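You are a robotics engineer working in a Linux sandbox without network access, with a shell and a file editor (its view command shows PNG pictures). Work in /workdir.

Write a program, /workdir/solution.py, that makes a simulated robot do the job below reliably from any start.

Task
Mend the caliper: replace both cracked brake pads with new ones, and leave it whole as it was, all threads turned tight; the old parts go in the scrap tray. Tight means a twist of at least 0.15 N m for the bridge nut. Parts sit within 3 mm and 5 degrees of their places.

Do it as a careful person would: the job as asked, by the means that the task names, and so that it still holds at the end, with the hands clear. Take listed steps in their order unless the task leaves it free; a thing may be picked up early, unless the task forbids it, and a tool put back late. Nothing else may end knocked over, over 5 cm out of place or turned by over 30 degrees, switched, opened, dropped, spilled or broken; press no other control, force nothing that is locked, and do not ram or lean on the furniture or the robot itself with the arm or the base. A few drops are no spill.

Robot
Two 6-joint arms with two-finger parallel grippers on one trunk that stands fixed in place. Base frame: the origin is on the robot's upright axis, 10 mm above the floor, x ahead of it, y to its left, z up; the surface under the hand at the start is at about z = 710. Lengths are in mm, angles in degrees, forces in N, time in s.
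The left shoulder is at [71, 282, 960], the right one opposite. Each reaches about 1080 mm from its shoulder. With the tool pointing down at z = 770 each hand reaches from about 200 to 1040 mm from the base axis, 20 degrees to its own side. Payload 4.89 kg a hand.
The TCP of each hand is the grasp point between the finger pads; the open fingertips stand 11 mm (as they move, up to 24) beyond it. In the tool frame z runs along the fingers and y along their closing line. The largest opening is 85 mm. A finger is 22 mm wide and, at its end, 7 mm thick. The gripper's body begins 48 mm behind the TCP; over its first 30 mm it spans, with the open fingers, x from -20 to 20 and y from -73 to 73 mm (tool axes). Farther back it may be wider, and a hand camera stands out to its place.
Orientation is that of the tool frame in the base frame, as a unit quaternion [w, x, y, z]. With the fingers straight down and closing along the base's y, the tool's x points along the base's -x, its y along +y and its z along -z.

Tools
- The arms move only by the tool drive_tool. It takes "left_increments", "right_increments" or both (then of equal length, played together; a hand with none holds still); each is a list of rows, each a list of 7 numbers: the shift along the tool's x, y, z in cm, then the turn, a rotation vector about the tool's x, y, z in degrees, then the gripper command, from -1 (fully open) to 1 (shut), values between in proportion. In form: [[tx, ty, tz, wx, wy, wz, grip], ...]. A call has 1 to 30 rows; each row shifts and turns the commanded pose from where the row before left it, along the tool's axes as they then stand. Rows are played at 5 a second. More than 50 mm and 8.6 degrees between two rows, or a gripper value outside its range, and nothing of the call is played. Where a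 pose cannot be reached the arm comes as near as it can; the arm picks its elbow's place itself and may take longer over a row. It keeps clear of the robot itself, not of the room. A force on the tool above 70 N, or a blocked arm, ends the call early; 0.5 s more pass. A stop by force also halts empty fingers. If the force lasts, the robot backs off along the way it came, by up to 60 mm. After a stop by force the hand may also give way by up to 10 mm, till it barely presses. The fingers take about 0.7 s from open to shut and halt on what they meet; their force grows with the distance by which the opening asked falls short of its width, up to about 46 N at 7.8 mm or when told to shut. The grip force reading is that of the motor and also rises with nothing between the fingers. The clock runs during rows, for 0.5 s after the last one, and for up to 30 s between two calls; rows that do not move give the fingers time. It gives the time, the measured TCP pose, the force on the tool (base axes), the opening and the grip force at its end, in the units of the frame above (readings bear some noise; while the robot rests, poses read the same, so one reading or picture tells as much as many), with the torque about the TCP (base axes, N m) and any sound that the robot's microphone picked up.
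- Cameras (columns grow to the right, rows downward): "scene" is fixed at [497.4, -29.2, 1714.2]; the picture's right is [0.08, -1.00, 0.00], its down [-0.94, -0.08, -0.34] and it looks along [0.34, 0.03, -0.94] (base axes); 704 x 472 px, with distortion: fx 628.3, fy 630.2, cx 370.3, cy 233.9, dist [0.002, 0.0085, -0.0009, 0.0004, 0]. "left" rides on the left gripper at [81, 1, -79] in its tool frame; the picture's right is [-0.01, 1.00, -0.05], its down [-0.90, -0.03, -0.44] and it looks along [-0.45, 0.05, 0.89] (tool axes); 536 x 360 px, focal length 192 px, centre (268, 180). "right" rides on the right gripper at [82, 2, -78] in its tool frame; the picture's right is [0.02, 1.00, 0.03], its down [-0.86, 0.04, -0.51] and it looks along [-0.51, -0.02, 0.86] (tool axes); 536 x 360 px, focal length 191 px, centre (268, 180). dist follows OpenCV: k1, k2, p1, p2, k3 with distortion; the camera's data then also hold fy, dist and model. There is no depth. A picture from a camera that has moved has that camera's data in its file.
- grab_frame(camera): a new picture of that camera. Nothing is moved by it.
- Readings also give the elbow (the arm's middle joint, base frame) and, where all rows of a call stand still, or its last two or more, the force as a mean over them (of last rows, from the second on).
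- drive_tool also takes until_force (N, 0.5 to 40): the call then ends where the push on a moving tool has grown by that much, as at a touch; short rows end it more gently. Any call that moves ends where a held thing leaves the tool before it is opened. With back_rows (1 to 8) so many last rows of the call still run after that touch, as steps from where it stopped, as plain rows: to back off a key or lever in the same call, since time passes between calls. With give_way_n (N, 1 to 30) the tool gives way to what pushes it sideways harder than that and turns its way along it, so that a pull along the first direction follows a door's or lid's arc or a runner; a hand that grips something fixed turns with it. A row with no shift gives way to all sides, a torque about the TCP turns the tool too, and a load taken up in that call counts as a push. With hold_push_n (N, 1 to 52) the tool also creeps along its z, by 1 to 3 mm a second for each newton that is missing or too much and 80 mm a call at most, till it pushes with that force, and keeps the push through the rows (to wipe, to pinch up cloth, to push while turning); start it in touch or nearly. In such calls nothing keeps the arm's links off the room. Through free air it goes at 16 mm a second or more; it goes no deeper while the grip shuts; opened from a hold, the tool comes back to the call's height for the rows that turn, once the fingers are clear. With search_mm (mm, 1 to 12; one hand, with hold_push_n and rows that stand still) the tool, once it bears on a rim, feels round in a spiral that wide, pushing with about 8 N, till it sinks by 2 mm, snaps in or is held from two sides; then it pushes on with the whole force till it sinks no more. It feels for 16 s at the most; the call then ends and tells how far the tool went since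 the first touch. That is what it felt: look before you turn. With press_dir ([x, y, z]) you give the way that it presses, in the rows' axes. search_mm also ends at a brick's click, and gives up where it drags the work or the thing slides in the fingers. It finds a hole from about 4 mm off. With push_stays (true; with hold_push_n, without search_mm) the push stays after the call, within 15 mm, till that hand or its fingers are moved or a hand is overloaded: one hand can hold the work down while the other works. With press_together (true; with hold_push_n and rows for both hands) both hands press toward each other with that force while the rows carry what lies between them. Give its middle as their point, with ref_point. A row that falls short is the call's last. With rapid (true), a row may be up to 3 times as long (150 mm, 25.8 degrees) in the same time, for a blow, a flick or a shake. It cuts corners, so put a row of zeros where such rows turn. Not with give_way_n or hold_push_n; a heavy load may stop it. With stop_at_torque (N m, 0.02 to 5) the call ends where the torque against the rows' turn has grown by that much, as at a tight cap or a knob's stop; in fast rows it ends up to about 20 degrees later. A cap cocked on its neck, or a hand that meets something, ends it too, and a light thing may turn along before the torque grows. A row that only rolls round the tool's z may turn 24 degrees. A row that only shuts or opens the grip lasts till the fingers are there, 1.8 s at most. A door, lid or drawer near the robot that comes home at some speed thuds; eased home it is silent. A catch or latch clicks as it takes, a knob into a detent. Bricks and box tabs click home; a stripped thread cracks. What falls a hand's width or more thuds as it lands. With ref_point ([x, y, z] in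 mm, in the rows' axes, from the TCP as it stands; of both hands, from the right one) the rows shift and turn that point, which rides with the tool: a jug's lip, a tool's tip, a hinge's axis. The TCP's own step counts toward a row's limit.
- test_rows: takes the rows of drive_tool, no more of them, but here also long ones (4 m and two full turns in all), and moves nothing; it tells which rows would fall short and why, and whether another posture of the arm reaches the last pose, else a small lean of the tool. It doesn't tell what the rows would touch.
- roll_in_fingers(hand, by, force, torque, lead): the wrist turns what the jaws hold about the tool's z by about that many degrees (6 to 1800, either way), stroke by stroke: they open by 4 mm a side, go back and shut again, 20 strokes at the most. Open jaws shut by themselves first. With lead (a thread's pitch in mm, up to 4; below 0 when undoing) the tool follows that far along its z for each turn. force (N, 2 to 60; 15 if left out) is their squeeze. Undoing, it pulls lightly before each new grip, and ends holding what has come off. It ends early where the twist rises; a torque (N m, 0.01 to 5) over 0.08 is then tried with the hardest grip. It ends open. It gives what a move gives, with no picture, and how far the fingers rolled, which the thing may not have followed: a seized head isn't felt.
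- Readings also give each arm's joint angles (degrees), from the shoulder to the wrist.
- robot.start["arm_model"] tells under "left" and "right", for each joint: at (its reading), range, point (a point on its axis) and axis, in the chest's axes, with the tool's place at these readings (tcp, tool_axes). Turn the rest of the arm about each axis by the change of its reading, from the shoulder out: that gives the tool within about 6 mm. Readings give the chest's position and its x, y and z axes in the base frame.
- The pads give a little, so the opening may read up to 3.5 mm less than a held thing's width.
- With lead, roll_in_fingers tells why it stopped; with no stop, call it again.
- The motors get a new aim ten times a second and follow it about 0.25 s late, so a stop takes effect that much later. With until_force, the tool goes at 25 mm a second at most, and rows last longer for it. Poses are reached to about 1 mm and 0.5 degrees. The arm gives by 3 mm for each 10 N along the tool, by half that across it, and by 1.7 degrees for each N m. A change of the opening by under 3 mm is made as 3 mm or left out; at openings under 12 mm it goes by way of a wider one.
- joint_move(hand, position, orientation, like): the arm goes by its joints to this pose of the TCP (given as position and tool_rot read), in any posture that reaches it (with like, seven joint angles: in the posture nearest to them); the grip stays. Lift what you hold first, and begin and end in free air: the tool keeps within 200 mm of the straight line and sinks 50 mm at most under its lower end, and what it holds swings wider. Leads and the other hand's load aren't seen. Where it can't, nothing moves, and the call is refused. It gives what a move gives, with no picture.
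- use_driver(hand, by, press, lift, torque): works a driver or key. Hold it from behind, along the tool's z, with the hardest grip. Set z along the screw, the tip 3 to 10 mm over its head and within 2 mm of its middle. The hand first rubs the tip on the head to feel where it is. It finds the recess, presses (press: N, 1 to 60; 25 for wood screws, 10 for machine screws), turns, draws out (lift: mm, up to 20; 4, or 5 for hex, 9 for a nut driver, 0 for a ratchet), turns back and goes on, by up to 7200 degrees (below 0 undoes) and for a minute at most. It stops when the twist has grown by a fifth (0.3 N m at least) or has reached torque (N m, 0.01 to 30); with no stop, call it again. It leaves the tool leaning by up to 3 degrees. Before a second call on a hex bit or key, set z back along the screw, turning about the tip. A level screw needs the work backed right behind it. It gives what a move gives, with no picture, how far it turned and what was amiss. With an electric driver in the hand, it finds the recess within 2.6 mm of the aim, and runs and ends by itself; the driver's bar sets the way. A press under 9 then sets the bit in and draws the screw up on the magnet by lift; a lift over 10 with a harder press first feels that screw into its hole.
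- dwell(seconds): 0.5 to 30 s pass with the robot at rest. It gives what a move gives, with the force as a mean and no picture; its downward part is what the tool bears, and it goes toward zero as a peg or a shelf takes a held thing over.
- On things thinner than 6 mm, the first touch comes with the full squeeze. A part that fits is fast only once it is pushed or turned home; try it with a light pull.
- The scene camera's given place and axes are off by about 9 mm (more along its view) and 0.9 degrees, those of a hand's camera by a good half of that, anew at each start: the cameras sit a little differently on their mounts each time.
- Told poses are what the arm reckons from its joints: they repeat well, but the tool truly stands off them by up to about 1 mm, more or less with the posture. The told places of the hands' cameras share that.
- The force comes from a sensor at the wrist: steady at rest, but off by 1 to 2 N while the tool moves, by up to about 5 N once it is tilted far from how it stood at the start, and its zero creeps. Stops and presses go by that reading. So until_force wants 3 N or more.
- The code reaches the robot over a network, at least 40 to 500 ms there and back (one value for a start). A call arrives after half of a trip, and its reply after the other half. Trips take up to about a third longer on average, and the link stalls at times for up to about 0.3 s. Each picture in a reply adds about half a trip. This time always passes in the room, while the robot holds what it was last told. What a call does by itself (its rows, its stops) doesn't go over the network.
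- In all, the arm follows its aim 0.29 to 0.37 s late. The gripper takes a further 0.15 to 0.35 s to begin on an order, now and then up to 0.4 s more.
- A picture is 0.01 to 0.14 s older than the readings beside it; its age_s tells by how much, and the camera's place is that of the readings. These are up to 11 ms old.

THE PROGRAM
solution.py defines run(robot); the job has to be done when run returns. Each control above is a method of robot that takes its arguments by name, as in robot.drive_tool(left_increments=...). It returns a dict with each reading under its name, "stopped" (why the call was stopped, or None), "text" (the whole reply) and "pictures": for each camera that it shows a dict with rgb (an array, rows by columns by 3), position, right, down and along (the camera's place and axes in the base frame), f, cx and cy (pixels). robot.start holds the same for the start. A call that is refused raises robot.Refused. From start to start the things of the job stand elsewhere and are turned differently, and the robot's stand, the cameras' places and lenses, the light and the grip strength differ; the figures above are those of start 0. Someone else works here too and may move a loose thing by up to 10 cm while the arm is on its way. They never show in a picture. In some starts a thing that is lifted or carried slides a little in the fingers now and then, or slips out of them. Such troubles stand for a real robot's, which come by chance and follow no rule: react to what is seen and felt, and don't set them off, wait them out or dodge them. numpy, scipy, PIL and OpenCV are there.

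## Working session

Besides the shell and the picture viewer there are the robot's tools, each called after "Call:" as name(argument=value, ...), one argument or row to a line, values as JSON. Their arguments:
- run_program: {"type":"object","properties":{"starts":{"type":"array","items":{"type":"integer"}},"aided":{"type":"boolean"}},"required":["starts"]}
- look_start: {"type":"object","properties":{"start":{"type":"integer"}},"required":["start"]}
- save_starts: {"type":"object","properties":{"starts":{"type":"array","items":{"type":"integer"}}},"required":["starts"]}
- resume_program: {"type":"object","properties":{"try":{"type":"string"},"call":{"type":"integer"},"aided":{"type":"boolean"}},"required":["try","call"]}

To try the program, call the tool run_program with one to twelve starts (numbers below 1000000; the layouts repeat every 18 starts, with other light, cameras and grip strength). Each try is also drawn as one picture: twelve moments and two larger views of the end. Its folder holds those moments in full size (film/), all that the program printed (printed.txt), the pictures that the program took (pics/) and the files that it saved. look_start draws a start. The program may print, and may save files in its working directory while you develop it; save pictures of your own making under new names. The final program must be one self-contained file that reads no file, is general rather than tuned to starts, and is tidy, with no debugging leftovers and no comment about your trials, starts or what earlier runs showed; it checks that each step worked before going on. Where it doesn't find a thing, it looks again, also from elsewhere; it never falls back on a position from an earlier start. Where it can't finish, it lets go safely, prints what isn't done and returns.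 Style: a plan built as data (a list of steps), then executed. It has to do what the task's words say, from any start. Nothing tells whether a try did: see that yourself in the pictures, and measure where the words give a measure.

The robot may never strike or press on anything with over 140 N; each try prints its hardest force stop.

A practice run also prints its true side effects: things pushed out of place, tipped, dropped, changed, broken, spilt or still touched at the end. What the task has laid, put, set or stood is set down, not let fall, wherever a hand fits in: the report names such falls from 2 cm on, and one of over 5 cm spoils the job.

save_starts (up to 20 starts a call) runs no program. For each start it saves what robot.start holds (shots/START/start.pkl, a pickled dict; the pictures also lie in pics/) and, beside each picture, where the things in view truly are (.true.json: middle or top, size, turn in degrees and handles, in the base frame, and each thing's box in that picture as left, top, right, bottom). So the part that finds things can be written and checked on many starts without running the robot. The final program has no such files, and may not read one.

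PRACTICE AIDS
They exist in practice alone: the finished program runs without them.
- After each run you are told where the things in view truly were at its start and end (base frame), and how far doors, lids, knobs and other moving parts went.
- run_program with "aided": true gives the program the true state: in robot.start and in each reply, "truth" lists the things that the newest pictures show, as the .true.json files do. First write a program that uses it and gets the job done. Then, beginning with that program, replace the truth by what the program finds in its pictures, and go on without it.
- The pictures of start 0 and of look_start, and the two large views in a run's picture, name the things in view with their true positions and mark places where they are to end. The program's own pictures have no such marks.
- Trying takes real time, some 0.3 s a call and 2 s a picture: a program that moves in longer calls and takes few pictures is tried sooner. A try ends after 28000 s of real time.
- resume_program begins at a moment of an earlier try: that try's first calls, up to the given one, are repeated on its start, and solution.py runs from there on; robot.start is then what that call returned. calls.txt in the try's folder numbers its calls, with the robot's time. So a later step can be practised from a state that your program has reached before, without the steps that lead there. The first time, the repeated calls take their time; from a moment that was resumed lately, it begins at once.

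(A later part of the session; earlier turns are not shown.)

```bash
cd /workdir && cat src/40_hand.py src/50_bench.py
```

```text
# --------------------------------------------------------------------------------------
# One arm with its gripper and camera
# --------------------------------------------------------------------------------------

DOWN = frame(turn=(0, 180, 0))
STILL = np.zeros(6)


def way_out(tool):
    """The direction nearest to straight up in which the open fingers come off a part."""
    way = UP - tool[2, 1] * tool[:3, 1]
    return way / length(way)


class Trouble(Exception):
    """Something did not go as expected; the step may be tried again."""


class Hand:
    """Keeps track of the commanded pose, since the robot takes only increments."""

    BASE = np.array([60.0, 420.0, 960.0])
    WRIST_BACK, WRIST_ASIDE, WRIST_LINK = 242.0, 134.0, 100.0
    MIN_STRETCH, MAX_STRETCH, MAX_ROLL, MAX_LEAN = 230.0, 802.0, 163.0, 54.0
    FULL_OPENING = 85.0
    MOUNT_ERROR = (5, 5, 10, 0.7, 0.7, 0.7)  # how far the camera may sit from its told pose
    GIVE = 0.3  # mm for each newton along the tool

    def __init__(self, robot, name, side):
        self.robot, self.name, self.side = robot, name, side
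        self.base = self.BASE * (1, side, 1)
        self.rest = frame((520, side * 560, 1030)) @ DOWN
        self.reply = robot.start
        self.pose = self.measured_pose()
        self.opening = min(self.FULL_OPENING, self.read("width"))
        self.last_picture = None
        self.mount_error = np.eye(4)
        self.camera = inverse(self.pose) @ camera_pose(self.picture())
        self.palette = None

    def read(self, quantity):
        return np.array(self.reply[f"{self.name}_{quantity}"], float)

    def measured_pose(self):
        pose = frame(self.read("position"))
        pose[:3, :3] = Rotation.from_quat(np.roll(self.read("tool_rot"), -1)).as_matrix()
        return pose

    def picture(self):
        self.last_picture = self.robot.grab_frame(camera=self.name)["pictures"][self.name]
        return self.last_picture

    def view_of(self, picture):
        eye = camera_pose(picture) @ self.mount_error
        gripper = Body(gripper_shape(round(float(self.read("width")))), eye @ inverse(self.camera))
        return View(picture, eye, [gripper], self.palette)

    def remount(self, correction):
        """Corrects the camera's pose, in its own axes."""
        self.mount_error, self.camera = self.mount_error @ correction, self.camera @ correction

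    def look(self):
        """Takes a picture; its camera's pose also tells the tool's more finely than a reading."""
        view = self.view_of(self.picture())
        self.pose = view.pose @ inverse(self.camera)
        return view

    def heading(self, pose):
        """Direction of the arm's plane with the tool at this pose."""
        x, y, _ = apply(pose, -self.WRIST_BACK * UP) - self.base
        return np.degrees(np.arctan2(y, x) + self.side * np.arcsin(min(1, self.WRIST_ASIDE / np.hypot(x, y))))

    def wrist(self, pose):
        """The wrist's joints with the tool at this pose; x runs along their link and y across the arm's plane."""
        plane = upright(*apply(pose, -self.WRIST_BACK * UP), self.heading(pose))
        forward, _, upward = pose[:3, 2] @ plane[:3, :3]
        return Body(WRIST, plane @ frame(turn=(0, -np.degrees(np.arctan2(forward, -upward)), 0)), (1, self.side, 1))

    def stretch(self, pose):
        """Distance from the shoulder to the forearm's end with the tool at this pose."""
        return length(self.wrist(pose).world((-self.WRIST_LINK, self.WRIST_ASIDE, 0)) - self.base)

    def bodies(self, pose, opening):
        return Body(gripper_shape(round(opening), True), pose), self.wrist(pose)

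    def posture(self, pose):
        """Position, lean and yaw of a tool pose; the yaw is unwrapped as the wrist would take it."""
        axis = np.cross(-UP, pose[:3, 2])
        lean = axis / (length(axis) + 1e-12) * (180 - tilt_of(pose))
        heading = self.heading(pose)
        return np.r_[pose[:3, 3], lean, heading + wrapped(yaw_of(frame(turn=-lean) @ pose @ DOWN) - heading)]

    def roll(self, pose):
        return self.posture(pose)[6] - self.heading(pose)

    def reaches(self, pose):
        return (tilt_of(pose @ DOWN) < self.MAX_LEAN and self.MIN_STRETCH < self.stretch(pose) < self.MAX_STRETCH
                and abs(self.roll(pose)) < self.MAX_ROLL)

    def drive(self, steps, **options):
        """Plays steps given in mm and degrees; returns whether all of them were played."""
        grip = 1 - 2 * min(self.opening / self.FULL_OPENING, 1)
        for first in range(0, len(steps), 30):
            batch = np.array(steps[first:first + 30], float)
            rows = np.column_stack([batch[:, :3] / 10, batch[:, 3:], np.full(len(batch), grip)])
            try:
                self.reply = self.robot.drive_tool(**{f"{self.name}_increments": rows.tolist()}, **options)
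            except self.robot.Refused as refusal:
                raise Trouble(f"a move was refused: {refusal}") from refusal
            self.pose = functools.reduce(nudged, batch, self.pose)
            if self.reply["stopped"] or length(self.read("position") - self.pose[:3, 3]) > 12:
                self.pose = self.measured_pose()
                return False
        return True

    def route(self, here, there, pace=40):
        """The poses that lead from here to there, at most `pace` apart, easing in and out."""
        start = self.posture(here)
        way = self.posture(there) - start
        rows = max(length(way[:3]) / pace, (length(way[3:6]) + abs(way[6])) / 8)
        count = int(np.ceil(rows + min(2, 3 * rows) + 1e-6))
        speeds = np.array([min(k + 1, count - k, 3) for k in range(count)])
        postures = start + np.outer(np.cumsum(speeds) / speeds.sum(), way)
        return [frame(posture[:3], posture[3:6]) @ upright(0, 0, 0, posture[6]) @ DOWN for posture in postures]

    def follow(self, poses):
        if not self.drive([*map(between, [self.pose, *poses], poses)] + [STILL] * 2):
            raise Trouble(f"the {self.name} arm was stopped: {self.reply['stopped']}")

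    def move(self, *poses):
        """Goes through free air from pose to pose."""
        self.follow(sum(map(self.route, [self.pose, *poses], poses), []))

    def feel(self, shift, force, pace=2.0):
        """Shifts the tool until it meets that force, which it then eases; returns how far it got."""
        start, unloaded = self.pose, self.read("ft_force")
        way = np.asarray(shift) / length(shift)
        count = min(30, int(np.ceil(length(shift) / pace)))
        if self.drive([np.r_[start[:3, :3].T @ shift / count, 0, 0, 0]] * count, until_force=force):
            ahead = length(shift)
        else:
            self.drive([STILL] * 2)
            ahead = (self.read("position") - start[:3, 3]) @ way
        load = max(0, (unloaded - self.read("ft_force")) @ way)
        if load > 1.5:
            ahead = (self.read("position") - start[:3, 3]) @ way
            self.drive([np.r_[start[:3, :3].T @ way * -self.GIVE * (load - 1), 0, 0, 0]])
        self.pose = frame(ahead * way) @ start
        return ahead

    def grip(self, opening):
        self.opening = max(0.0, opening)
        self.drive([STILL] * 3)
        return self.read("width")


# --------------------------------------------------------------------------------------
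# What is on the bench, and where
# --------------------------------------------------------------------------------------


@dataclass(frozen=True)
class Kind:
    """How a kind of thing looks and, for a part, how it is gripped."""

    shape: Shape
    symmetry: int  # the turn after which it looks the same
    material: str  # the material whose colour tells it from other things
    colour: object
    handles: tuple = ()  # closing axis, middle and width; the first handle is that of the upright part
    depth: float = 0  # how far the fingers reach below the middle of the first handle
    play: float = 0  # how much wider the jaws open
    squeeze: float = 85  # how much narrower they are asked to shut
    leans: tuple = (0,)  # how the tool may lean about the closing line
    rights_from: float = 38  # how far it may be rolled over and still fall back on its foot


@dataclass(frozen=True)
class Grasp:
    tool: np.ndarray  # the tool's pose in the part's axes
    width: float
    opening: float
    cost: float = 0


NUT_HANDLES = (("y", (0, 0, 7), 13), ("x", (0, 0, 5.5), 15), ("z", (0, 0, 5.5), 11))
BRIDGE_HANDLES = (*[("y", (x, 0, 22), 14) for x in (0, -26, 26)], *[("y", (x, 0, 6), 21.6) for x in (0, -35, 35)],
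                  *[("z", (x, y, 14.2), 28.4) for x in (0, -27, 27) for y in (-6, 6)])
SPRING_HANDLES = (*[("y", (x, 0, 7.5), 42) for x in (27, -27, 0)], *[("x", (0, y, 5), 84) for y in (-18, 18)],
                  *[("z", (x, y, 6.3), 12.5) for x in (0, -27, 27) for y in (-17, 17)])
PAD_HANDLES = (("y", (0, 0, 67), 5.2), ("x", (0, 0, 64), 25), ("x", (0, -10, 38), 80.4),
               *[("z", (x, 0, 25), 50) for x in (-28, 28)],
               *[("y", (x, -6, z), 17) for x in (-30, 30) for z in (11, 39)])
PAD_GRIP = dict(handles=PAD_HANDLES, depth=9.5, play=13, leans=(0, -10, 10, -20, 20), rights_from=0)

KINDS = {
    "caliper": Kind(CALIPER, 180, "housing", View.is_red),
    "rack": Kind(RACK, 180, "wood", View.is_tan),
    "tray": Kind(TRAY, 180, "tray", View.is_plain),
    "nut": Kind(NUT, 60, "nut", View.is_plain, NUT_HANDLES, depth=4.5, play=7.5),
    "bridge": Kind(BRIDGE, 180, "bridge", View.is_red, BRIDGE_HANDLES, depth=6.5, play=11, leans=(0, -15, 15)),
    "spring": Kind(SPRING, 180, "spring", View.is_plain, SPRING_HANDLES, depth=4, play=11, squeeze=6),
    "old pad": Kind(PAD, 360, "backplate", View.is_plain, **PAD_GRIP),
    "new pad": Kind(PAD, 360, "backplate", View.is_blue, **PAD_GRIP),
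}

# Each part's seat in the caliper's axes: x, y, z and yaw.
SEATS = {
    "right nut": (STUD_X, 0, 84.1, 30), "left nut": (-STUD_X, 0, 84.1, 30),
    "bridge": (0, 0, 71.6, 0), "spring": (0, 0, 70.3, 0),
    "far old pad": (0, 26.3, 17.8, 0), "near old pad": (0, -26.3, 17.8, 180),
    "far new pad": (0, 26.3, 17.8, 0), "near new pad": (0, -26.3, 17.8, 180),
}


def cost_of(choice):
    return choice[0]


class Thing:
    def __init__(self, name):
        self.name = name
        self.kind = next(kind for ending, kind in KINDS.items() if name.endswith(ending))
        self.body = None
        self.support = None  # the thing that it rests in, if it is not on the bench top

    def least_turned(self, body):
        """Of the poses in which a body looks the same, the one that is nearest to the thing's last."""
        return min((body.at(body.pose @ turn) for turn in symmetries(self.kind.symmetry)),
                   key=lambda like: length(between(self.body.pose, like.pose)[3:]))

    def grasp(self, handle, lean, overlap, aside=0, turn=np.eye(4), cost=0):
        """A grasp whose fingertips stand `overlap` beyond the handle's middle and `aside` from it."""
        axis, middle, width = handle
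        width *= self.body.size[0]
        closing = {"x": (0, 0, 90), "y": (0, 0, 0), "z": (90, 0, 0)}[axis]
        tool = (turn @ frame(middle * self.body.size, closing) @ DOWN @ frame(turn=(0, lean, 0))
                @ frame((aside, 0, overlap - tip_reach(width))))
        return Grasp(tool, width, min(width + self.kind.play, Hand.FULL_OPENING), cost)

    def usual_grasps(self):
        """Grasps from the part's upper side, as its seat needs them."""
        kind = self.kind
        for turn, lean in itertools.product(symmetries(min(180, kind.symmetry)), kind.leans):
            overlap = (kind.depth - 11 * abs(np.sin(np.radians(lean)))) / np.cos(np.radians(lean))
            yield self.grasp(kind.handles[0], lean, overlap, turn=turn)

    def spare_grasps(self):
        """Grasps from all sides, for a part that has fallen."""
        kind, own = self.kind, self.body.at(np.eye(4))
        leans = np.arange(0, 360, 15 if kind.rights_from else 7.5)
        turns = [upright(0, 0, 0, yaw) for yaw in range(0, 180, kind.symmetry)]
        for handle, lean, overlap, aside, turn in itertools.product(kind.handles, leans, (7, 3), (0, -7, 7), turns):
            grasp = self.grasp(handle, lean, overlap, aside, turn, 7 - overlap + abs(aside) + abs(handle[1][0]) / 8)
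            if (tilt_of(self.body.pose @ grasp.tool @ DOWN) < Hand.MAX_LEAN and grasp.opening > grasp.width + 2
                    and Body(gripper_shape(round(grasp.width + 2)), grasp.tool).distance(own.wire).min() > 0):
                yield from (replace(grasp, tool=grasp.tool @ flip) for flip in symmetries(180))


class Bench:
    MIDDLE, HALF_SPANS, CELL = (740, 0, 715), (400, 760), 4
    FAIR_MATCH, GOOD_MATCH, SURE_MATCH = 0.62, 0.72, 0.9
    MOST_DOUBT = 0.33
    UNKNOWN_HEIGHT = 120  # taken for the rim of things that are no part of the job; wide ones are taken as higher
    UPRIGHT = 4  # a tilt that counts as none

    def __init__(self):
        self.things = {name: Thing(name) for name in ("caliper", "rack", "tray", *SEATS)}
        self.holders = self.caliper, self.rack, self.tray = [*self.things.values()][:3]
        self.height = self.grid = self.skyline = self.clutter = None
        self.room = 0
        self.random = np.random.default_rng(0)

    def seat(self, part, lift=0):
        *place, yaw = SEATS[part.name]
        return self.caliper.body.pose @ upright(*(place + lift * UP) * self.caliper.body.size, yaw)

    def misfit(self, part):
        """The twist that leads from a part's seat to where it is."""
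        seat = self.seat(part)
        return min((between(seat @ turn, part.body.pose) for turn in symmetries(part.kind.symmetry)), key=length)

    def in_seat(self, part):
        """Whether a part is in its place; a nut may still be up on its thread."""
        error = self.misfit(part)
        if part.kind.shape is NUT:
            error[2], error[5] = max(0, abs(error[2]) - THREAD_LENGTH), 0
        return length(error[:3]) < 2.8 and length(error[3:]) < 4

    def in_tray(self, part):
        return (abs(self.tray.body.local(part.body.points)) < TRAY.points.max(0) + (2, 2, 15)).all()

    def moved_along(self, thing, body):
        """The other known things' bodies, were this thing moved with what rests in it."""
        return {other: other.body.at(body.pose @ inverse(thing.body.pose) @ other.body.pose)
                if other.support is thing else other.body
                for other in self.things.values() if other is not thing and other.body}

    def around(self, thing, body):
        return [other for other in self.moved_along(thing, body).values()
                if length((other.middle - body.middle)[:2]) < 260]

    def update(self, thing, body):
        for other, moved in self.moved_along(thing, body).items():
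            other.body = moved
        thing.body = body

    def fitted(self, thing, guess, views, freedom, **options):
        """Fits a guess to the views; it scores nothing where the thing's colour is missing."""
        others = self.around(thing, guess)
        fit = Fit(guess, views, freedom, others, **options)
        shown = np.concatenate([thing.kind.colour(view, view.colours_of(thing.kind.material, fit.body, others))
                                for view in views])
        fit.score *= shown.sum() > 0.25 * len(shown)
        return fit

    def match(self, thing, guesses, views, freedom, reaches=Fit.NEAR, pivot=None, least=FAIR_MATCH):
        """Fits each guess in turn and notes the best fit. Returns its score, or 0 if none scores enough."""
        if thing is self.tray:  # its walls stand out by their tint rather than their brightness
            views = [view.against_bench() for view in views]
            reaches = np.maximum(reaches, 2.5)
        best = None
        for guess in guesses:
            fit = self.fitted(thing, guess, views, freedom, reaches=reaches, pivot=pivot)
            if fit.score > (best.score + 0.01 if best else least):
                best = fit
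                if best.score > self.SURE_MATCH:
                    break
        if not best:
            return 0
        self.update(thing, best.body)
        return best.score

    def track(self, thing, views):
        """Finds a thing again close to where it was."""
        turns = (0, -20, 20) if thing.kind.symmetry == 60 else (0,)
        guesses = [thing.body.turned(turn * UP) for turn in turns]
        tipped = tilt_of(thing.body.pose) > self.UPRIGHT
        freedom = (3, 3, 0.15 if thing in (self.rack, self.tray) else 1, tipped, tipped, 15 if len(turns) > 1 else 3)
        pivot = frame(thing.body.middle)
        score = self.match(thing, guesses, views, freedom, pivot=pivot)
        return (score > self.GOOD_MATCH or self.match(thing, guesses, views, freedom, reaches=Fit.FAR, pivot=pivot,
                                                      least=self.GOOD_MATCH) or score)

    def search(self, thing, views, freedom=(8, 8, 0.1, 0, 0, 15), least=FAIR_MATCH):
        """Looks for a thing that stands upright anywhere on the bench top."""
        body = thing.body.at(np.eye(4)).resting_on(self.height)
        grid = level_grid((*self.MIDDLE[:2], body.middle[2]), self.HALF_SPANS, 2 if thing.name in SEATS else 4)
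        yes, no = coverage(views, View.is_thing, grid)
        known = [other.body for other in self.things.values() if other.body and thing not in (other, other.support)]
        guesses = [thing.least_turned(guess.turned(turn * UP))
                   for guess in footprint_matches(body, grid, (yes > 0) & (no == 0), no > 0, 6)
                   if all(other.distance(guess.middle[None] - np.outer((0, 6, 12), UP)).min() > 0 for other in known)
                   for turn in range(0, thing.kind.symmetry, 180)]
        outlines = [view.against_bench() for view in views]
        guesses = (Fit(guess, outlines, freedom, self.around(thing, guess), Fit.ROUGH).body for guess in guesses)
        found = self.match(thing, guesses, views, freedom, least=least)
        if found:
            thing.support = None
        return found

    def hunt(self, part, views, spot):
        """Looks for a part that may lie any way up, and on anything, near a spot."""
        for holder in self.holders:
            if length(holder.body.middle - spot) < 220 and not self.track(holder, views):
                self.match(holder, [holder.body], views, (9, 9, 0, 0, 0, 5), reaches=(25, 18, *Fit.FAR))
        colour = {BRIDGE: View.is_red, PAD: View.is_thing}.get(part.kind.shape, View.is_dull)
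        swarm = Swarm(part.body, views, [*self.moved_along(part, part.body).values()], colour, self.random)
        guesses = [part.body, *(part.body.at(self.seat(part, lift)) for lift in (0, THREAD_LENGTH)),
                   *swarm.best(*self.tumbles(part, spot))]
        spots = [spot]
        if part.kind.shape is PAD:
            guesses += swarm.best(*self.jams(part), count=4)
            spots.append(self.seat(part)[:3, 3])
        relief, turn = self.relief(part), 200 / length(np.ptp(part.body.points, axis=0))
        choices = []
        for guess in guesses:
            loose = self.fitted(part, guess, views, (2, 2, 2, 6, turn, turn))
            choices.append((self.doubt(part, loose, spots, relief) + turn / 100, loose))
            body = loose.body.settled()
            drop = np.min(body.wire[:, 2] - self.under(relief, body.wire))
            body = body.at(raised(body.pose, -drop * (abs(drop) < 5)))
            level = self.fitted(part, body, views, (2, 2, 0.1 if abs(drop) < 5 else 2, 0, 0, turn),
                                pivot=frame(body.middle))
            choices.append((self.doubt(part, level, spots, relief) - 0.02, level))
        doubt, best = min(choices, key=cost_of)
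        if doubt > self.MOST_DOUBT:
            return False
        part.body = part.least_turned(best.body)
        if part.kind.shape is NUT:  # of its like poses, take one with z up and x level
            body = best.body.turned(180 * best.body.pose[:3, 0] * (tilt_of(best.body.pose) > 90))
            part.body = min((body.at(body.pose @ turn) for turn in symmetries(120)), key=lambda b: abs(b.pose[2, 0]))
        part.support = next((holder for holder in self.holders
                             if self.under(self.footprint(holder.body.points), part.body.middle)), None)
        self.chart(views)
        return True

    def doubt(self, part, fit, spots, relief):
        """Grows as a fit scores low, floats, sinks into things or lies far off; less on the once bare bench top."""
        body = fit.body
        gap = min(body.points[:, 2].min() - self.height, self.gap(body, part))
        bare = self.under((self.room > 8) & (relief < self.height + 1), body.wire).mean()
        way = length((body.middle - spots)[:, :2]).min()
        return 1 - fit.score + max(0, abs(gap) - 2) / 15 + max(0, way - 50) / 1000 - bare / 10

    def strays(self, part, views):
        """Spots where something lies on the bench top that was bare, the nearest to the part first."""
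        yes, no = coverage(views, View.is_thing, self.grid + 5 * UP)
        free = (self.room > 12) & ~ndimage.binary_dilation(self.relief(part) > self.height + 1, iterations=3)
        patches, count = ndimage.label((yes > 0) & (no == 0) & free)
        least = np.sort(np.ptp(part.body.shape.points, axis=0))[::2].prod() / 3 / self.CELL ** 2
        spots = [self.grid[patches == k].mean(0) for k in range(1, count + 1) if (patches == k).sum() > least]
        return sorted(spots, key=lambda spot: length(spot - part.body.middle))

    def tumbles(self, part, spot, count=120000):
        """Ways in which a part may have come to rest near a spot: places of its middle, and rotations."""
        random = self.random
        x, y = random.normal(0, random.choice((15, 35, 60), count), (2, count))
        yaw, pitch = random.normal(0, random.choice((8, 30, 90), (2, count)))
        roll, flat = random.uniform(-180, 180, count), random.random(count) < 0.4
        angles = yaw + yaw_of(part.body.pose), pitch * ~flat, np.where(flat, 90 * np.round(roll / 90), roll)
        turns = Rotation.from_euler("ZYX", np.column_stack(angles), degrees=True).as_matrix()
        places = np.column_stack([spot[0] + x, spot[1] + y, 0 * x])
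        wire = random.choice(part.body.shape.wire - part.body.shape.middle, 60) * part.body.size
        points = wire @ turns.transpose(0, 2, 1) + places[:, None]
        on_top = (self.under(self.relief(part), points) - points[..., 2]).max(1)
        places[:, 2] = np.maximum(on_top - random.exponential(12, count), self.height - points[..., 2].min(1))
        return places, turns

    def jams(self, pad, count=20000):
        """The same for a pad that is cocked in its slot."""
        seated = pad.body.at(self.seat(pad))
        shifts, angles = self.random.normal(0, [(25, 4, 15), (5, 90, 8)], (count, 2, 3)).transpose(1, 0, 2)
        turns = seated.pose[:3, :3] @ Rotation.from_euler("ZYX", angles, degrees=True).as_matrix()
        return seated.world(seated.shape.middle + 15 * UP + shifts), turns

    def cells(self, points):
        return np.clip((points - self.grid[0, 0])[..., :2] / self.CELL, 0, np.array(self.grid.shape[:2]) - 1)

    def footprint(self, points):
        return filled_hull(self.cells(points)[:, ::-1], self.grid.shape[:2])

    def under(self, chart, points):
        return chart[tuple(np.moveaxis(self.cells(points).round().astype(int), -1, 0))]

    def chart(self, views):
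        """Adds to the map of the bench top: how much room each spot has, and where unknown things stand."""
        self.grid = level_grid((*self.MIDDLE[:2], self.height), self.HALF_SPANS, self.CELL)
        seen_bare = ndimage.binary_opening(coverage(views, View.is_thing, self.grid)[1], iterations=2)
        patches = ndimage.label(seen_bare | (self.room > 0))[0]
        bare = patches == np.bincount(patches.ravel(), minlength=2)[1:].argmax() + 1
        for thing in self.things.values():
            bare |= ndimage.binary_dilation(self.footprint(thing.body.points), iterations=2)
        bare = ndimage.binary_closing(bare, iterations=3)
        self.room = ndimage.distance_transform_edt(bare) * self.CELL
        unknown = ndimage.binary_erosion(self.footprint(self.grid[bare]), iterations=8) & ~bare
        heights = self.UNKNOWN_HEIGHT + np.clip(3 * (self.CELL * ndimage.distance_transform_edt(unknown) - 40), 0, 180)
        self.skyline = self.height + ndimage.maximum_filter(unknown * heights, 7)
        rims = self.grid[unknown & ndimage.binary_dilation(bare)]
        tops = (self.grid + heights[..., None] * UP)[::4, ::4][(heights > self.UNKNOWN_HEIGHT)[::4, ::4]]
        self.clutter = np.vstack([tops] + [rims + z * UP for z in range(0, self.UNKNOWN_HEIGHT + 1, 20)])

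    def is_over_clutter(self, points):
        return self.skyline is None or (points[:, 2] > self.under(self.skyline, points)).all()

    def relief(self, part):
        """A chart of how high everything but the part stands."""
        heights = self.skyline
        for body in self.moved_along(part, part.body).values():
            for corners in map(body.world, body.shape.corners):
                heights = np.maximum(heights, self.footprint(corners) * corners[:, 2].max())
        return heights

    def gap(self, body, part):
        """Distance from a body to the nearest known thing other than the part."""
        return min((min(body.distance(other.wire).min(), other.distance(body.points).min())
                    for other in self.around(part, body)), default=np.inf)

    def clearance(self, body, part):
        """The same, but with unknown things too, and a margin around these."""
        near = self.clutter[length(self.clutter - body.middle) < 260]
        return min(self.gap(body, part), body.distance(near).min() - 15 if len(near) else np.inf)

    def parking_places(self, part):
        """Upright poses on the bare bench top for a part, with their costs: near it, and with room around."""
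        squares = {}
        spots = self.grid[::5, ::5][self.room[::5, ::5] > 40]
        turns = (0,) if part.kind.symmetry == 60 else (0, -45, 45, 90)
        for spot, turn in itertools.product(spots[length(spots - self.caliper.body.middle) < 420], turns):
            body = part.body.at(upright(*spot, yaw_of(part.body.pose) + turn))
            room = self.under(self.room, body.wire).min()
            gap = min(room - 10, self.clearance(body, part)) if room > 30 else 0
            if gap > 20:
                way = length((spot - part.body.middle)[:2]) + abs(turn) / 3
                cost = way / 5 + spot[0] / 30 + max(0, 50 - gap) + max(0, 90 - room) / 4
                squares.setdefault((*spot // 60, turn), []).append((cost, body.pose))
        return sorted((min(square, key=cost_of) for square in squares.values()), key=cost_of)
```

```bash
cd /workdir && sed -n 1,420p src/60_job.py
```

```text
# --------------------------------------------------------------------------------------
# The skills that the plan is made of
# --------------------------------------------------------------------------------------


class Job:
    HEADROOM = 128  # above the bench top, for a hand that travels
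    CARRY_HEIGHT, CARRY_PACE = 12, 15
    TIGHT, TIGHT_AIM = 0.2, 0.3
    TRAY_LEAN = 42
    NEARLY_DOWN = 4.5
    ROLLS = (0, 15, 30, 38, 60, 90, 120, 150)  # how far a fallen part may be rolled over as it is put down
    TUG = 3  # a lift that tells whether a nut is off its thread
    PEEK = 17  # a lift that leaves the bridge on its studs
    LOOKOUTS = ((690, 1030), (600, 1100), (760, 1060))  # x and z of the tool, for views of the whole bench

    def __init__(self, robot):
        self.hands = [Hand(robot, "left", 1), Hand(robot, "right", -1)]
        self.hand = self.hands[0]
        self.bench = Bench()
        self.held = None
        self.grasp = self.first_grasp = None  # as last seen, and as it was taken
        self.aim = None  # the tool pose at which a part was last to be taken or put
        self.mishaps = []  # such poses that did not work out

    # Moving about

    def use(self, hand):
        """Makes this the working hand and takes the other out of its way."""
        for other in self.hands:
            if other is not hand and length(between(other.pose, other.rest)) > 10:
                self.hand = other
                self.travel(other.rest)
        self.hand = hand

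    def load(self, hand, tool, part=None, grasp=None):
        """Points on the hand, its wrist and the part in it."""
        held = [part.body.at(tool @ inverse(grasp.tool))] if part else []
        return np.vstack([body.wire for body in (*hand.bodies(tool, grasp.width if part else 20), *held)])

    def aloft(self, hand, tool, part=None, grasp=None):
        """The tool's pose, raised until its load clears all that is on the bench."""
        ceiling = (self.bench.height or Bench.MIDDLE[2] + 25) + self.HEADROOM
        return raised(tool, max(0, ceiling - self.load(hand, tool, part, grasp)[:, 2].min()))

    def travel(self, tool):
        hand = self.hand
        hand.move(*[self.aloft(hand, end, self.held, self.grasp) for end in (hand.pose, tool)], tool)

    def rises(self, *tools):
        """How far the tool has to be raised from each pose for its load to clear what is below."""
        relief = ndimage.maximum_filter(self.bench.relief(self.held), 7)
        loads = (self.load(self.hand, tool, self.held, self.grasp) for tool in tools)
        return np.array([np.max(self.bench.under(relief, load) - load[:, 2]) for load in loads])

    def carry(self, tool):
        """Takes the held part over that pose, slowly and low, so that a slip does little harm."""
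        hand = self.hand
        route = [hand.pose, *hand.route(hand.pose, tool, self.CARRY_PACE)]
        levels = np.array([pose[2, 3] for pose in route])
        least = levels + self.rises(*route) + self.CARRY_HEIGHT
        least[0] = max(least[0], levels[0])
        rows = np.arange(len(route))
        heights = np.max(least - self.CARRY_PACE * abs(rows - rows[:, None]), axis=1)
        first, *rest = map(raised, route, heights - levels)
        hand.follow(hand.route(hand.pose, first, self.CARRY_PACE) + rest)

    def look_at(self, point, tool, distance=130, slant=0.15):
        """Takes the camera over a point, with the tool turned as given but leaning out if need be."""
        hand = self.hand
        outward = np.cross(point - hand.base, UP)
        sight = hand.camera[:3, 3] + distance * np.array([-slant, 0, 1])
        for lean in range(0, 50, 3):
            pose = frame(turn=lean * outward / length(outward)) @ tool
            pose[:3, 3] += point - apply(pose, sight)
            pose = self.aloft(hand, raised(pose, max(0, point[2] + 45 - pose[2, 3])), self.held, self.grasp)
            if hand.stretch(pose) < hand.MAX_STRETCH - 4 and self.bench.is_over_clutter(self.load(hand, pose)):
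                break
        excess = hand.roll(pose) - np.clip(hand.roll(pose), -hand.MAX_ROLL, hand.MAX_ROLL)
        self.travel(pose @ upright(0, 0, 0, excess))
        return hand.look()

    def open_wide(self):
        """Has the next move take the fingers out of the camera's way, unless they hold something."""
        if not self.holding():
            self.hand.opening = Hand.FULL_OPENING

    # Finding things

    def overview(self, hand, x=690, height=1030):
        self.use(hand)
        self.open_wide()
        pictures = []
        for y in (420, 120):
            self.travel(frame((x, hand.side * y, height)) @ DOWN)
            pictures.append(hand.picture())
        return pictures

    def spot_caliper(self, views):
        """The caliper's rough place, from the red patch of its housing."""
        body = Body(HOUSING, frame(Bench.MIDDLE))
        grid = level_grid(body.middle, Bench.HALF_SPANS, Bench.CELL)
        yes, no = coverage(views, View.is_red, grid)
        red = yes / np.maximum(yes + no, 1)
        for guess in footprint_matches(body, grid, red, 1 - red, 3):
            guess.pose = upright(*guess.pose[:3, 3], wrapped(yaw_of(guess.pose) + 90, 180) - 90)
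            fit = Fit(guess, [view.red_patch(guess) for view in views], (15, 15, 8, 0, 0, 10, 0.03),
                      reaches=(12, 8, 5, 3), mount=Hand.MOUNT_ERROR)
            if fit.score > 0.3:
                return Body(CALIPER, fit.body.pose, fit.body.size)
        return None

    def assemble(self, caliper):
        """Notes the caliper's place, with its old parts in their seats."""
        self.bench.caliper.body = caliper
        for part in self.bench.things.values():
            if part.name in SEATS and part.kind is not KINDS["new pad"]:
                part.body = Body(part.kind.shape, self.bench.seat(part), caliper.size)
                part.support = self.bench.caliper

    def feel_height(self):
        """How much higher the bridge is to the touch than it looks."""
        hand, bridge = self.hand, self.bench.things["bridge"].body
        tool = frame((*bridge.middle[:2], bridge.points[:, 2].max() + tip_reach(0) + 8)) @ DOWN
        if not hand.reaches(self.aloft(hand, tool)):
            return 0
        hand.opening = 0
        self.travel(tool)
        gap = hand.feel(-13 * UP, 4, pace=1)
        hand.move(self.aloft(hand, tool))
        return 8 - gap

    def calibrate(self, pictures):
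        """Finds how the working hand's camera sits, and the caliper's place, from views all round it."""
        hand, bench = self.hand, self.bench
        for yaw, lean, distance in ((-90, 0, 160), (0, -12, 210), (0, 22, 160), (90, 0, 160), (150, 0, 160)):
            turn = upright(0, 0, 0, yaw_of(bench.caliper.body.pose) + 90 - hand.side * yaw)
            self.look_at(bench.caliper.body.world(70 * UP), turn @ DOWN @ frame(turn=(0, lean, 0)), distance)
            pictures = [*pictures, hand.last_picture]
        for shape, reaches in ((HOUSING, (60, 50, 40, 30, 25, 20)), (HOUSING, (20, 15, 10, 8, 6, 4)),
                               (CALIPER, Fit.NEAR), (CALIPER, Fit.NEAR)):
            views = [hand.view_of(picture) for picture in pictures]
            body = Body(shape, bench.caliper.body.pose, bench.caliper.body.size)
            fit = Fit(body, [view.red_patch(body) if shape is HOUSING else view for view in views],
                      (9, 9, 9, 0, 0, 3, 0.03), bench.around(bench.caliper, body), reaches, hand.MOUNT_ERROR)
            hand.remount(fit.mount)
            self.assemble(Body(CALIPER, fit.body.pose, fit.body.size))
        if fit.score < 0.75:
            raise Trouble("the caliper is not seen clearly")

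        rise = self.feel_height()
        hand.remount(inverse(hand.camera) @ raised(hand.camera, -rise))
        self.assemble(fit.body.at(raised(fit.body.pose, rise)))
        in_tool = [View(picture, hand.camera, [], None) for picture in pictures]
        fingers = Fit(Body(OPEN_FINGERS, np.eye(4)), in_tool, (1, 1, 0.3))
        if fingers.score > 0.8:
            hand.camera = frame(fingers.body.pose[:3, 3] * (-1, -1, 0)) @ hand.camera

        views, caliper = [hand.view_of(picture) for picture in pictures], bench.caliper.body
        hand.palette = [np.median(chroma(np.vstack([view.colours_of(material, caliper) for view in views])), 0)
                        for material in ("plate", "background")]
        bench.height = caliper.pose[2, 3]
        return [hand.view_of(picture) for picture in pictures]

    def survey(self):
        bench, high, views = self.bench, [], []
        for hand in self.hands[::-1]:
            pictures = []
            for x, height in self.LOOKOUTS:
                pictures += self.overview(hand, x, height)
                caliper = bench.caliper.body if high else self.spot_caliper([*map(hand.view_of, pictures)])
                if caliper:
                    break
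            else:
                raise Trouble("the caliper is not found")
            self.assemble(caliper)
            views += self.calibrate(pictures)
            high += map(hand.view_of, pictures)
        if not self.find_supplies(high):
            high = [hand.view_of(picture) for hand in self.hands for picture in self.overview(hand, *self.LOOKOUTS[2])]
            if not self.find_supplies(high):
                raise Trouble("the tray or the new pads are not found")
        bench.chart(views)

    def find_supplies(self, views):
        """Finds the tray, and the rack with the new pads; returns whether all of them were seen."""
        bench, size = self.bench, self.bench.caliper.body.size
        pads = [bench.things[name] for name in ("far new pad", "near new pad")]
        bench.rack.body, bench.tray.body = Body(RACK, np.eye(4), size), Body(TRAY, np.eye(4))
        for pad, x in zip(pads, (-56, 56)):
            pad.body, pad.support = Body(PAD, frame((x, 5.8, RACK_FLOOR) * size), size), bench.rack
        return (bench.search(bench.tray, views, (8, 8, 0.1, 0, 0, 10, 0.03, 0.04, 0.04))
                and bench.search(bench.rack, views)
                and all(bench.match(pad, [pad.body, pad.body.turned(180 * UP)], views, (2, 2, 0.2, 0, 0, 2))
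                        or bench.search(pad, views) for pad in pads))

    def inspect(self, thing, spot):
        """Looks for a thing near a spot, from three sides."""
        bench = self.bench
        if not self.holding():
            self.use(min(self.hands, key=lambda hand: length(spot - hand.base) - 60 * (hand is self.hand)))
        self.open_wide()
        heading = self.hand.heading(frame(spot) @ DOWN)
        views = [self.look_at(spot, upright(0, 0, 0, heading + yaw) @ DOWN, 180, 0.5) for yaw in (-120, 0, 120)]
        if thing.name not in SEATS:
            return bench.track(thing, views) or bench.search(thing, views)
        return any(bench.hunt(thing, views, spot) for _ in range(3))

    def seek(self, thing):
        """Looks for a thing where it was last, then all over the bench."""
        bench, spot = self.bench, thing.body.middle
        if self.inspect(thing, np.r_[spot[:2], min(spot[2], bench.under(bench.relief(thing), spot) + 10)]):
            return
        hands = [self.hand] if self.holding() else sorted(self.hands, key=lambda hand: hand is not self.hand)
        views = [hand.view_of(picture) for hand in hands for picture in self.overview(hand)]
        holders = sorted((holder.body.middle for holder in bench.holders), key=lambda place: length(place - spot))
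        if not any(self.inspect(thing, spot) for spot in bench.strays(thing, views)[:4] + holders[:1]):
            raise Trouble(f"the {thing.name} is not found")

    def find(self, thing, view):
        """Finds a thing in this view or, failing that, in further ones."""
        bench = self.bench
        if thing.support:
            self.find(thing.support, view)
        if not (bench.track(thing, [view]) or bench.search(thing, [view], least=0.8)):
            self.seek(thing)

    # Choosing how to grip

    def effort(self, hand, part, pose, grasp, limit=np.inf):
        """How awkward it is to hold a part at this pose in this way; inf if it cannot be done within the limit."""
        tool = pose @ grasp.tool
        cost = tilt_of(tool @ DOWN) / 2
        if cost > limit or not hand.reaches(tool):
            return np.inf
        above = self.aloft(hand, tool, part, grasp)
        cost += max(0, hand.stretch(above) - 770) / 3 + abs(hand.roll(tool)) / 40
        cost += sum(5 + tilt_of(tool @ DOWN) for aim in self.mishaps if length(between(aim, tool)) < 18)
        bodies = [*hand.bodies(tool, grasp.opening), hand.bodies(tool, grasp.width)[0]]
        gap = min(body.points[:, 2].min() for body in bodies) - self.bench.height
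        if cost > limit or gap < -3 or not hand.reaches(above):
            return np.inf
        gap = min(gap, *(self.bench.clearance(body, part) for body in bodies))
        return cost + max(0, 12 - gap) + 15 * max(0, 1 - gap) if gap > -3 else np.inf

    def best_goal(self, hand, part, grasp, goals, limit=np.inf):
        """The cheapest of the goals (cost, pose), which come sorted, for a part held in this way."""
        best = np.inf, None
        for cost, pose in goals:
            if cost >= limit:
                break
            cost += self.effort(hand, part, pose, grasp, limit - cost)
            if cost < limit:
                limit, best = cost, (cost, pose)
        return best

    def best_grip(self, part, pose, goals, anyhow=False):
        """The hand and grasp that take a part from this pose to one of the goals, if there are any."""
        limit, best = np.inf, None
        for grasps in (part.usual_grasps, part.spare_grasps):
            picks = [(self.effort(hand, part, pose, grasp) + grasp.cost + 3 * (hand is not self.hand), hand, grasp)
                     for hand, grasp in itertools.product(self.hands, grasps())]
            for cost, hand, grasp in sorted(picks, key=cost_of):
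                if cost < limit:
                    cost += self.best_goal(hand, part, grasp, goals, limit - cost)[0]
                if cost < limit:
                    limit, best = cost, (hand, grasp)
            if best or not anyhow or self.bench.in_seat(part):
                break
        return best

    # Taking and putting

    def take(self, part, goals, anyhow=False):
        """Shuts a hand on the part so that it can go to one of the goals."""
        for _ in range(4):
            grip = self.best_grip(part, part.body.pose, goals, anyhow)
            if not grip:
                raise Trouble(f"the {part.name} is out of reach")
            hand, grasp = grip
            self.use(hand)
            hand.opening = grasp.opening
            expected, self.aim = part.body.pose, part.body.pose @ grasp.tool
            first = self.look_at(part.body.middle, self.aim)
            self.find(part, first)
            change = between(expected, part.body.pose)
            if length(change[:3]) > 10 or length(change[3:]) > 35 or hand is not self.hand:
                continue
            hand.opening = grasp.opening
            out = way_out(part.body.pose @ grasp.tool)
            self.travel(frame(32 * out) @ part.body.pose @ grasp.tool)
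            if self.bench.track(part, [first, hand.look()]):
                break
            self.seek(part)
        else:
            raise Trouble(f"the {part.name} is not seen from close by")
        hand.move(frame(22 * out) @ part.body.pose @ grasp.tool)
        if hand.feel(-22 * out, 5) < 20.5:
            raise Trouble(f"the fingers meet something beside the {part.name}")
        if abs(hand.grip(grasp.width - part.kind.squeeze) - grasp.width) > 3:
            raise Trouble(f"the fingers have not caught the {part.name}")
        self.held, self.grasp, self.first_grasp = part, grasp, grasp

    def holding(self):
        """Whether the part is still in the hand; its place is noted as the hand's."""
        if self.held:
            self.held.body = self.held.body.at(self.hand.pose @ inverse(self.grasp.tool))
            if self.hand.read("width") < self.grasp.width - 3.5:
                self.held = None
        return self.held is not None

    def check_hold(self, part):
        if not self.holding():
            raise Trouble(f"the {part.name} slipped from the fingers")

    def pull(self, part, height):
        """Raises the held part straight up."""
        got = self.hand.feel(height * UP, 30, 4)
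        self.check_hold(part)
        if got < height - 3:
            self.hand.feel(-(got + 1) * UP, 5)
            self.let_go()
            raise Trouble(f"the {part.name} is stuck")

    def part_from_spring(self, bridge):
        """Raises the bridge on its studs. If the spring is seen to come along, it is rubbed off on them."""
        hand, spring = self.hand, self.bench.things["spring"]
        self.pull(bridge, self.PEEK)
        clinging = spring.body.at(raised(spring.body.pose, self.PEEK))
        others = self.bench.around(spring, clinging)
        for x, y in [(2.2, 0), (0, 2.2), (-2.2, 0), (0, -2.2)] * 5:
            if Fit(clinging, [hand.look()], (0.5, 0.5, 0.3), others, (2, 1.5, 1.5)).score < Bench.FAIR_MATCH:
                return
            hand.drive([(*shift, 0, 0, 0) for shift in (8 * UP, (x, y, 0), -4 * UP, -4 * UP, (-x, -y, 0), 0 * UP)])
            self.check_hold(bridge)
        hand.feel(-(self.PEEK + 2) * UP, 4)
        self.let_go()
        raise Trouble("the spring clings to the bridge")

    def lift(self, part):
        if self.bench.in_seat(part) and part.kind.shape is NUT:
            self.unscrew(part)
        elif self.bench.in_seat(part) and part.kind.shape is BRIDGE:
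            self.part_from_spring(part)
        self.pull(part, max(0, *self.rises(self.hand.pose)) + 5)
        part.support = None

    def check_grasp(self, view):
        """Measures how the part sits in the fingers."""
        part, tool, bench = self.held, self.hand.pose, self.bench
        self.grasp = self.first_grasp
        self.check_hold(part)
        pivot = tool @ frame((tip_reach(self.grasp.width) - part.kind.depth) * UP)
        slides = [frame((x, 0, z), (0, turn, 0))
                  for z in np.arange(0, part.kind.depth, 4) for turn in (0, -7, 7, -14, 14) for x in (0, -4, 4)]
        guesses = [part.body.at(pivot @ slide @ inverse(pivot) @ part.body.pose) for slide in slides]
        score = bench.match(part, guesses[:1], [view], (0.5, 0.5, 0.5, 0.5, 1.5, 1), pivot=pivot)
        slid = score < bench.SURE_MATCH and bench.match(part, guesses, [view], (3, 0.7, 3, 1, 6, 1.5), pivot=pivot,
                                                        least=max(score + 0.06, bench.GOOD_MATCH))
        self.grasp = replace(self.grasp, tool=inverse(part.body.pose) @ tool)
        if slid:
            self.first_grasp = self.grasp

    def let_go(self):
        self.holding()
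        self.hand.grip(self.grasp.opening)
        self.held = None

    def lower(self, part, height):
        """Lowers the held part, edging away from what it rubs on; returns how far short of that height it rests."""
        hand, unloaded = self.hand, self.hand.read("ft_force")
        for _ in range(4):
            height -= hand.feel(-(height + 6) * UP, 4)
            self.check_hold(part)
            rub = (hand.read("ft_force") - unloaded) * (1, 1, 0)
            if height < self.NEARLY_DOWN or length(rub) < 1.3:
                break
            hand.drive([between(hand.pose, frame(0.8 * rub / length(rub)) @ hand.pose)])
        return height

    def set_down(self, part, goal, support=None, shifts=((0, 0),)):
        """Lowers the held part onto a pose on its support until it rests there."""
        hand = self.hand
        anchor = support.body.pose if support else None
        self.aim = goal @ self.grasp.tool
        self.carry(self.aim)
        for x, y in shifts:
            view, pose = hand.look(), goal
            self.check_grasp(view)
            if support:
                if not self.bench.track(support, [view]):
                    self.find(support, view)
                    raise Trouble(f"the {support.name} was not seen where it had been")
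                pose = support.body.pose @ inverse(anchor) @ goal
            tool = pose @ self.grasp.tool @ frame((x, y, 0))
            height = max(0, *self.rises(tool)) + 5
            hand.move(raised(tool, height))
            short = self.lower(part, height)
            if short < self.NEARLY_DOWN:
                part.support = support
                return
            hand.feel((height + 4 - short) * UP, 30, 4)
        raise Trouble(f"the {part.name} does not go down into its place")

    def release(self, part):
        """Lets go of the part, backs off and sees where it lies."""
        self.let_go()
        self.hand.move(frame(35 * way_out(self.hand.pose)) @ self.hand.pose)
        if tilt_of(part.body.pose) < 10:
            part.body = part.body.settled()
            self.find(part, self.hand.look())
        else:
            self.seek(part)

    def pick_up(self, part, goals, anyhow):
        """Gets the part into the air; returns the goal to go for."""
        if not self.holding():
            self.take(part, goals, anyhow)
            self.lift(part)
        goal = self.best_goal(self.hand, part, self.grasp, goals)[1]
```

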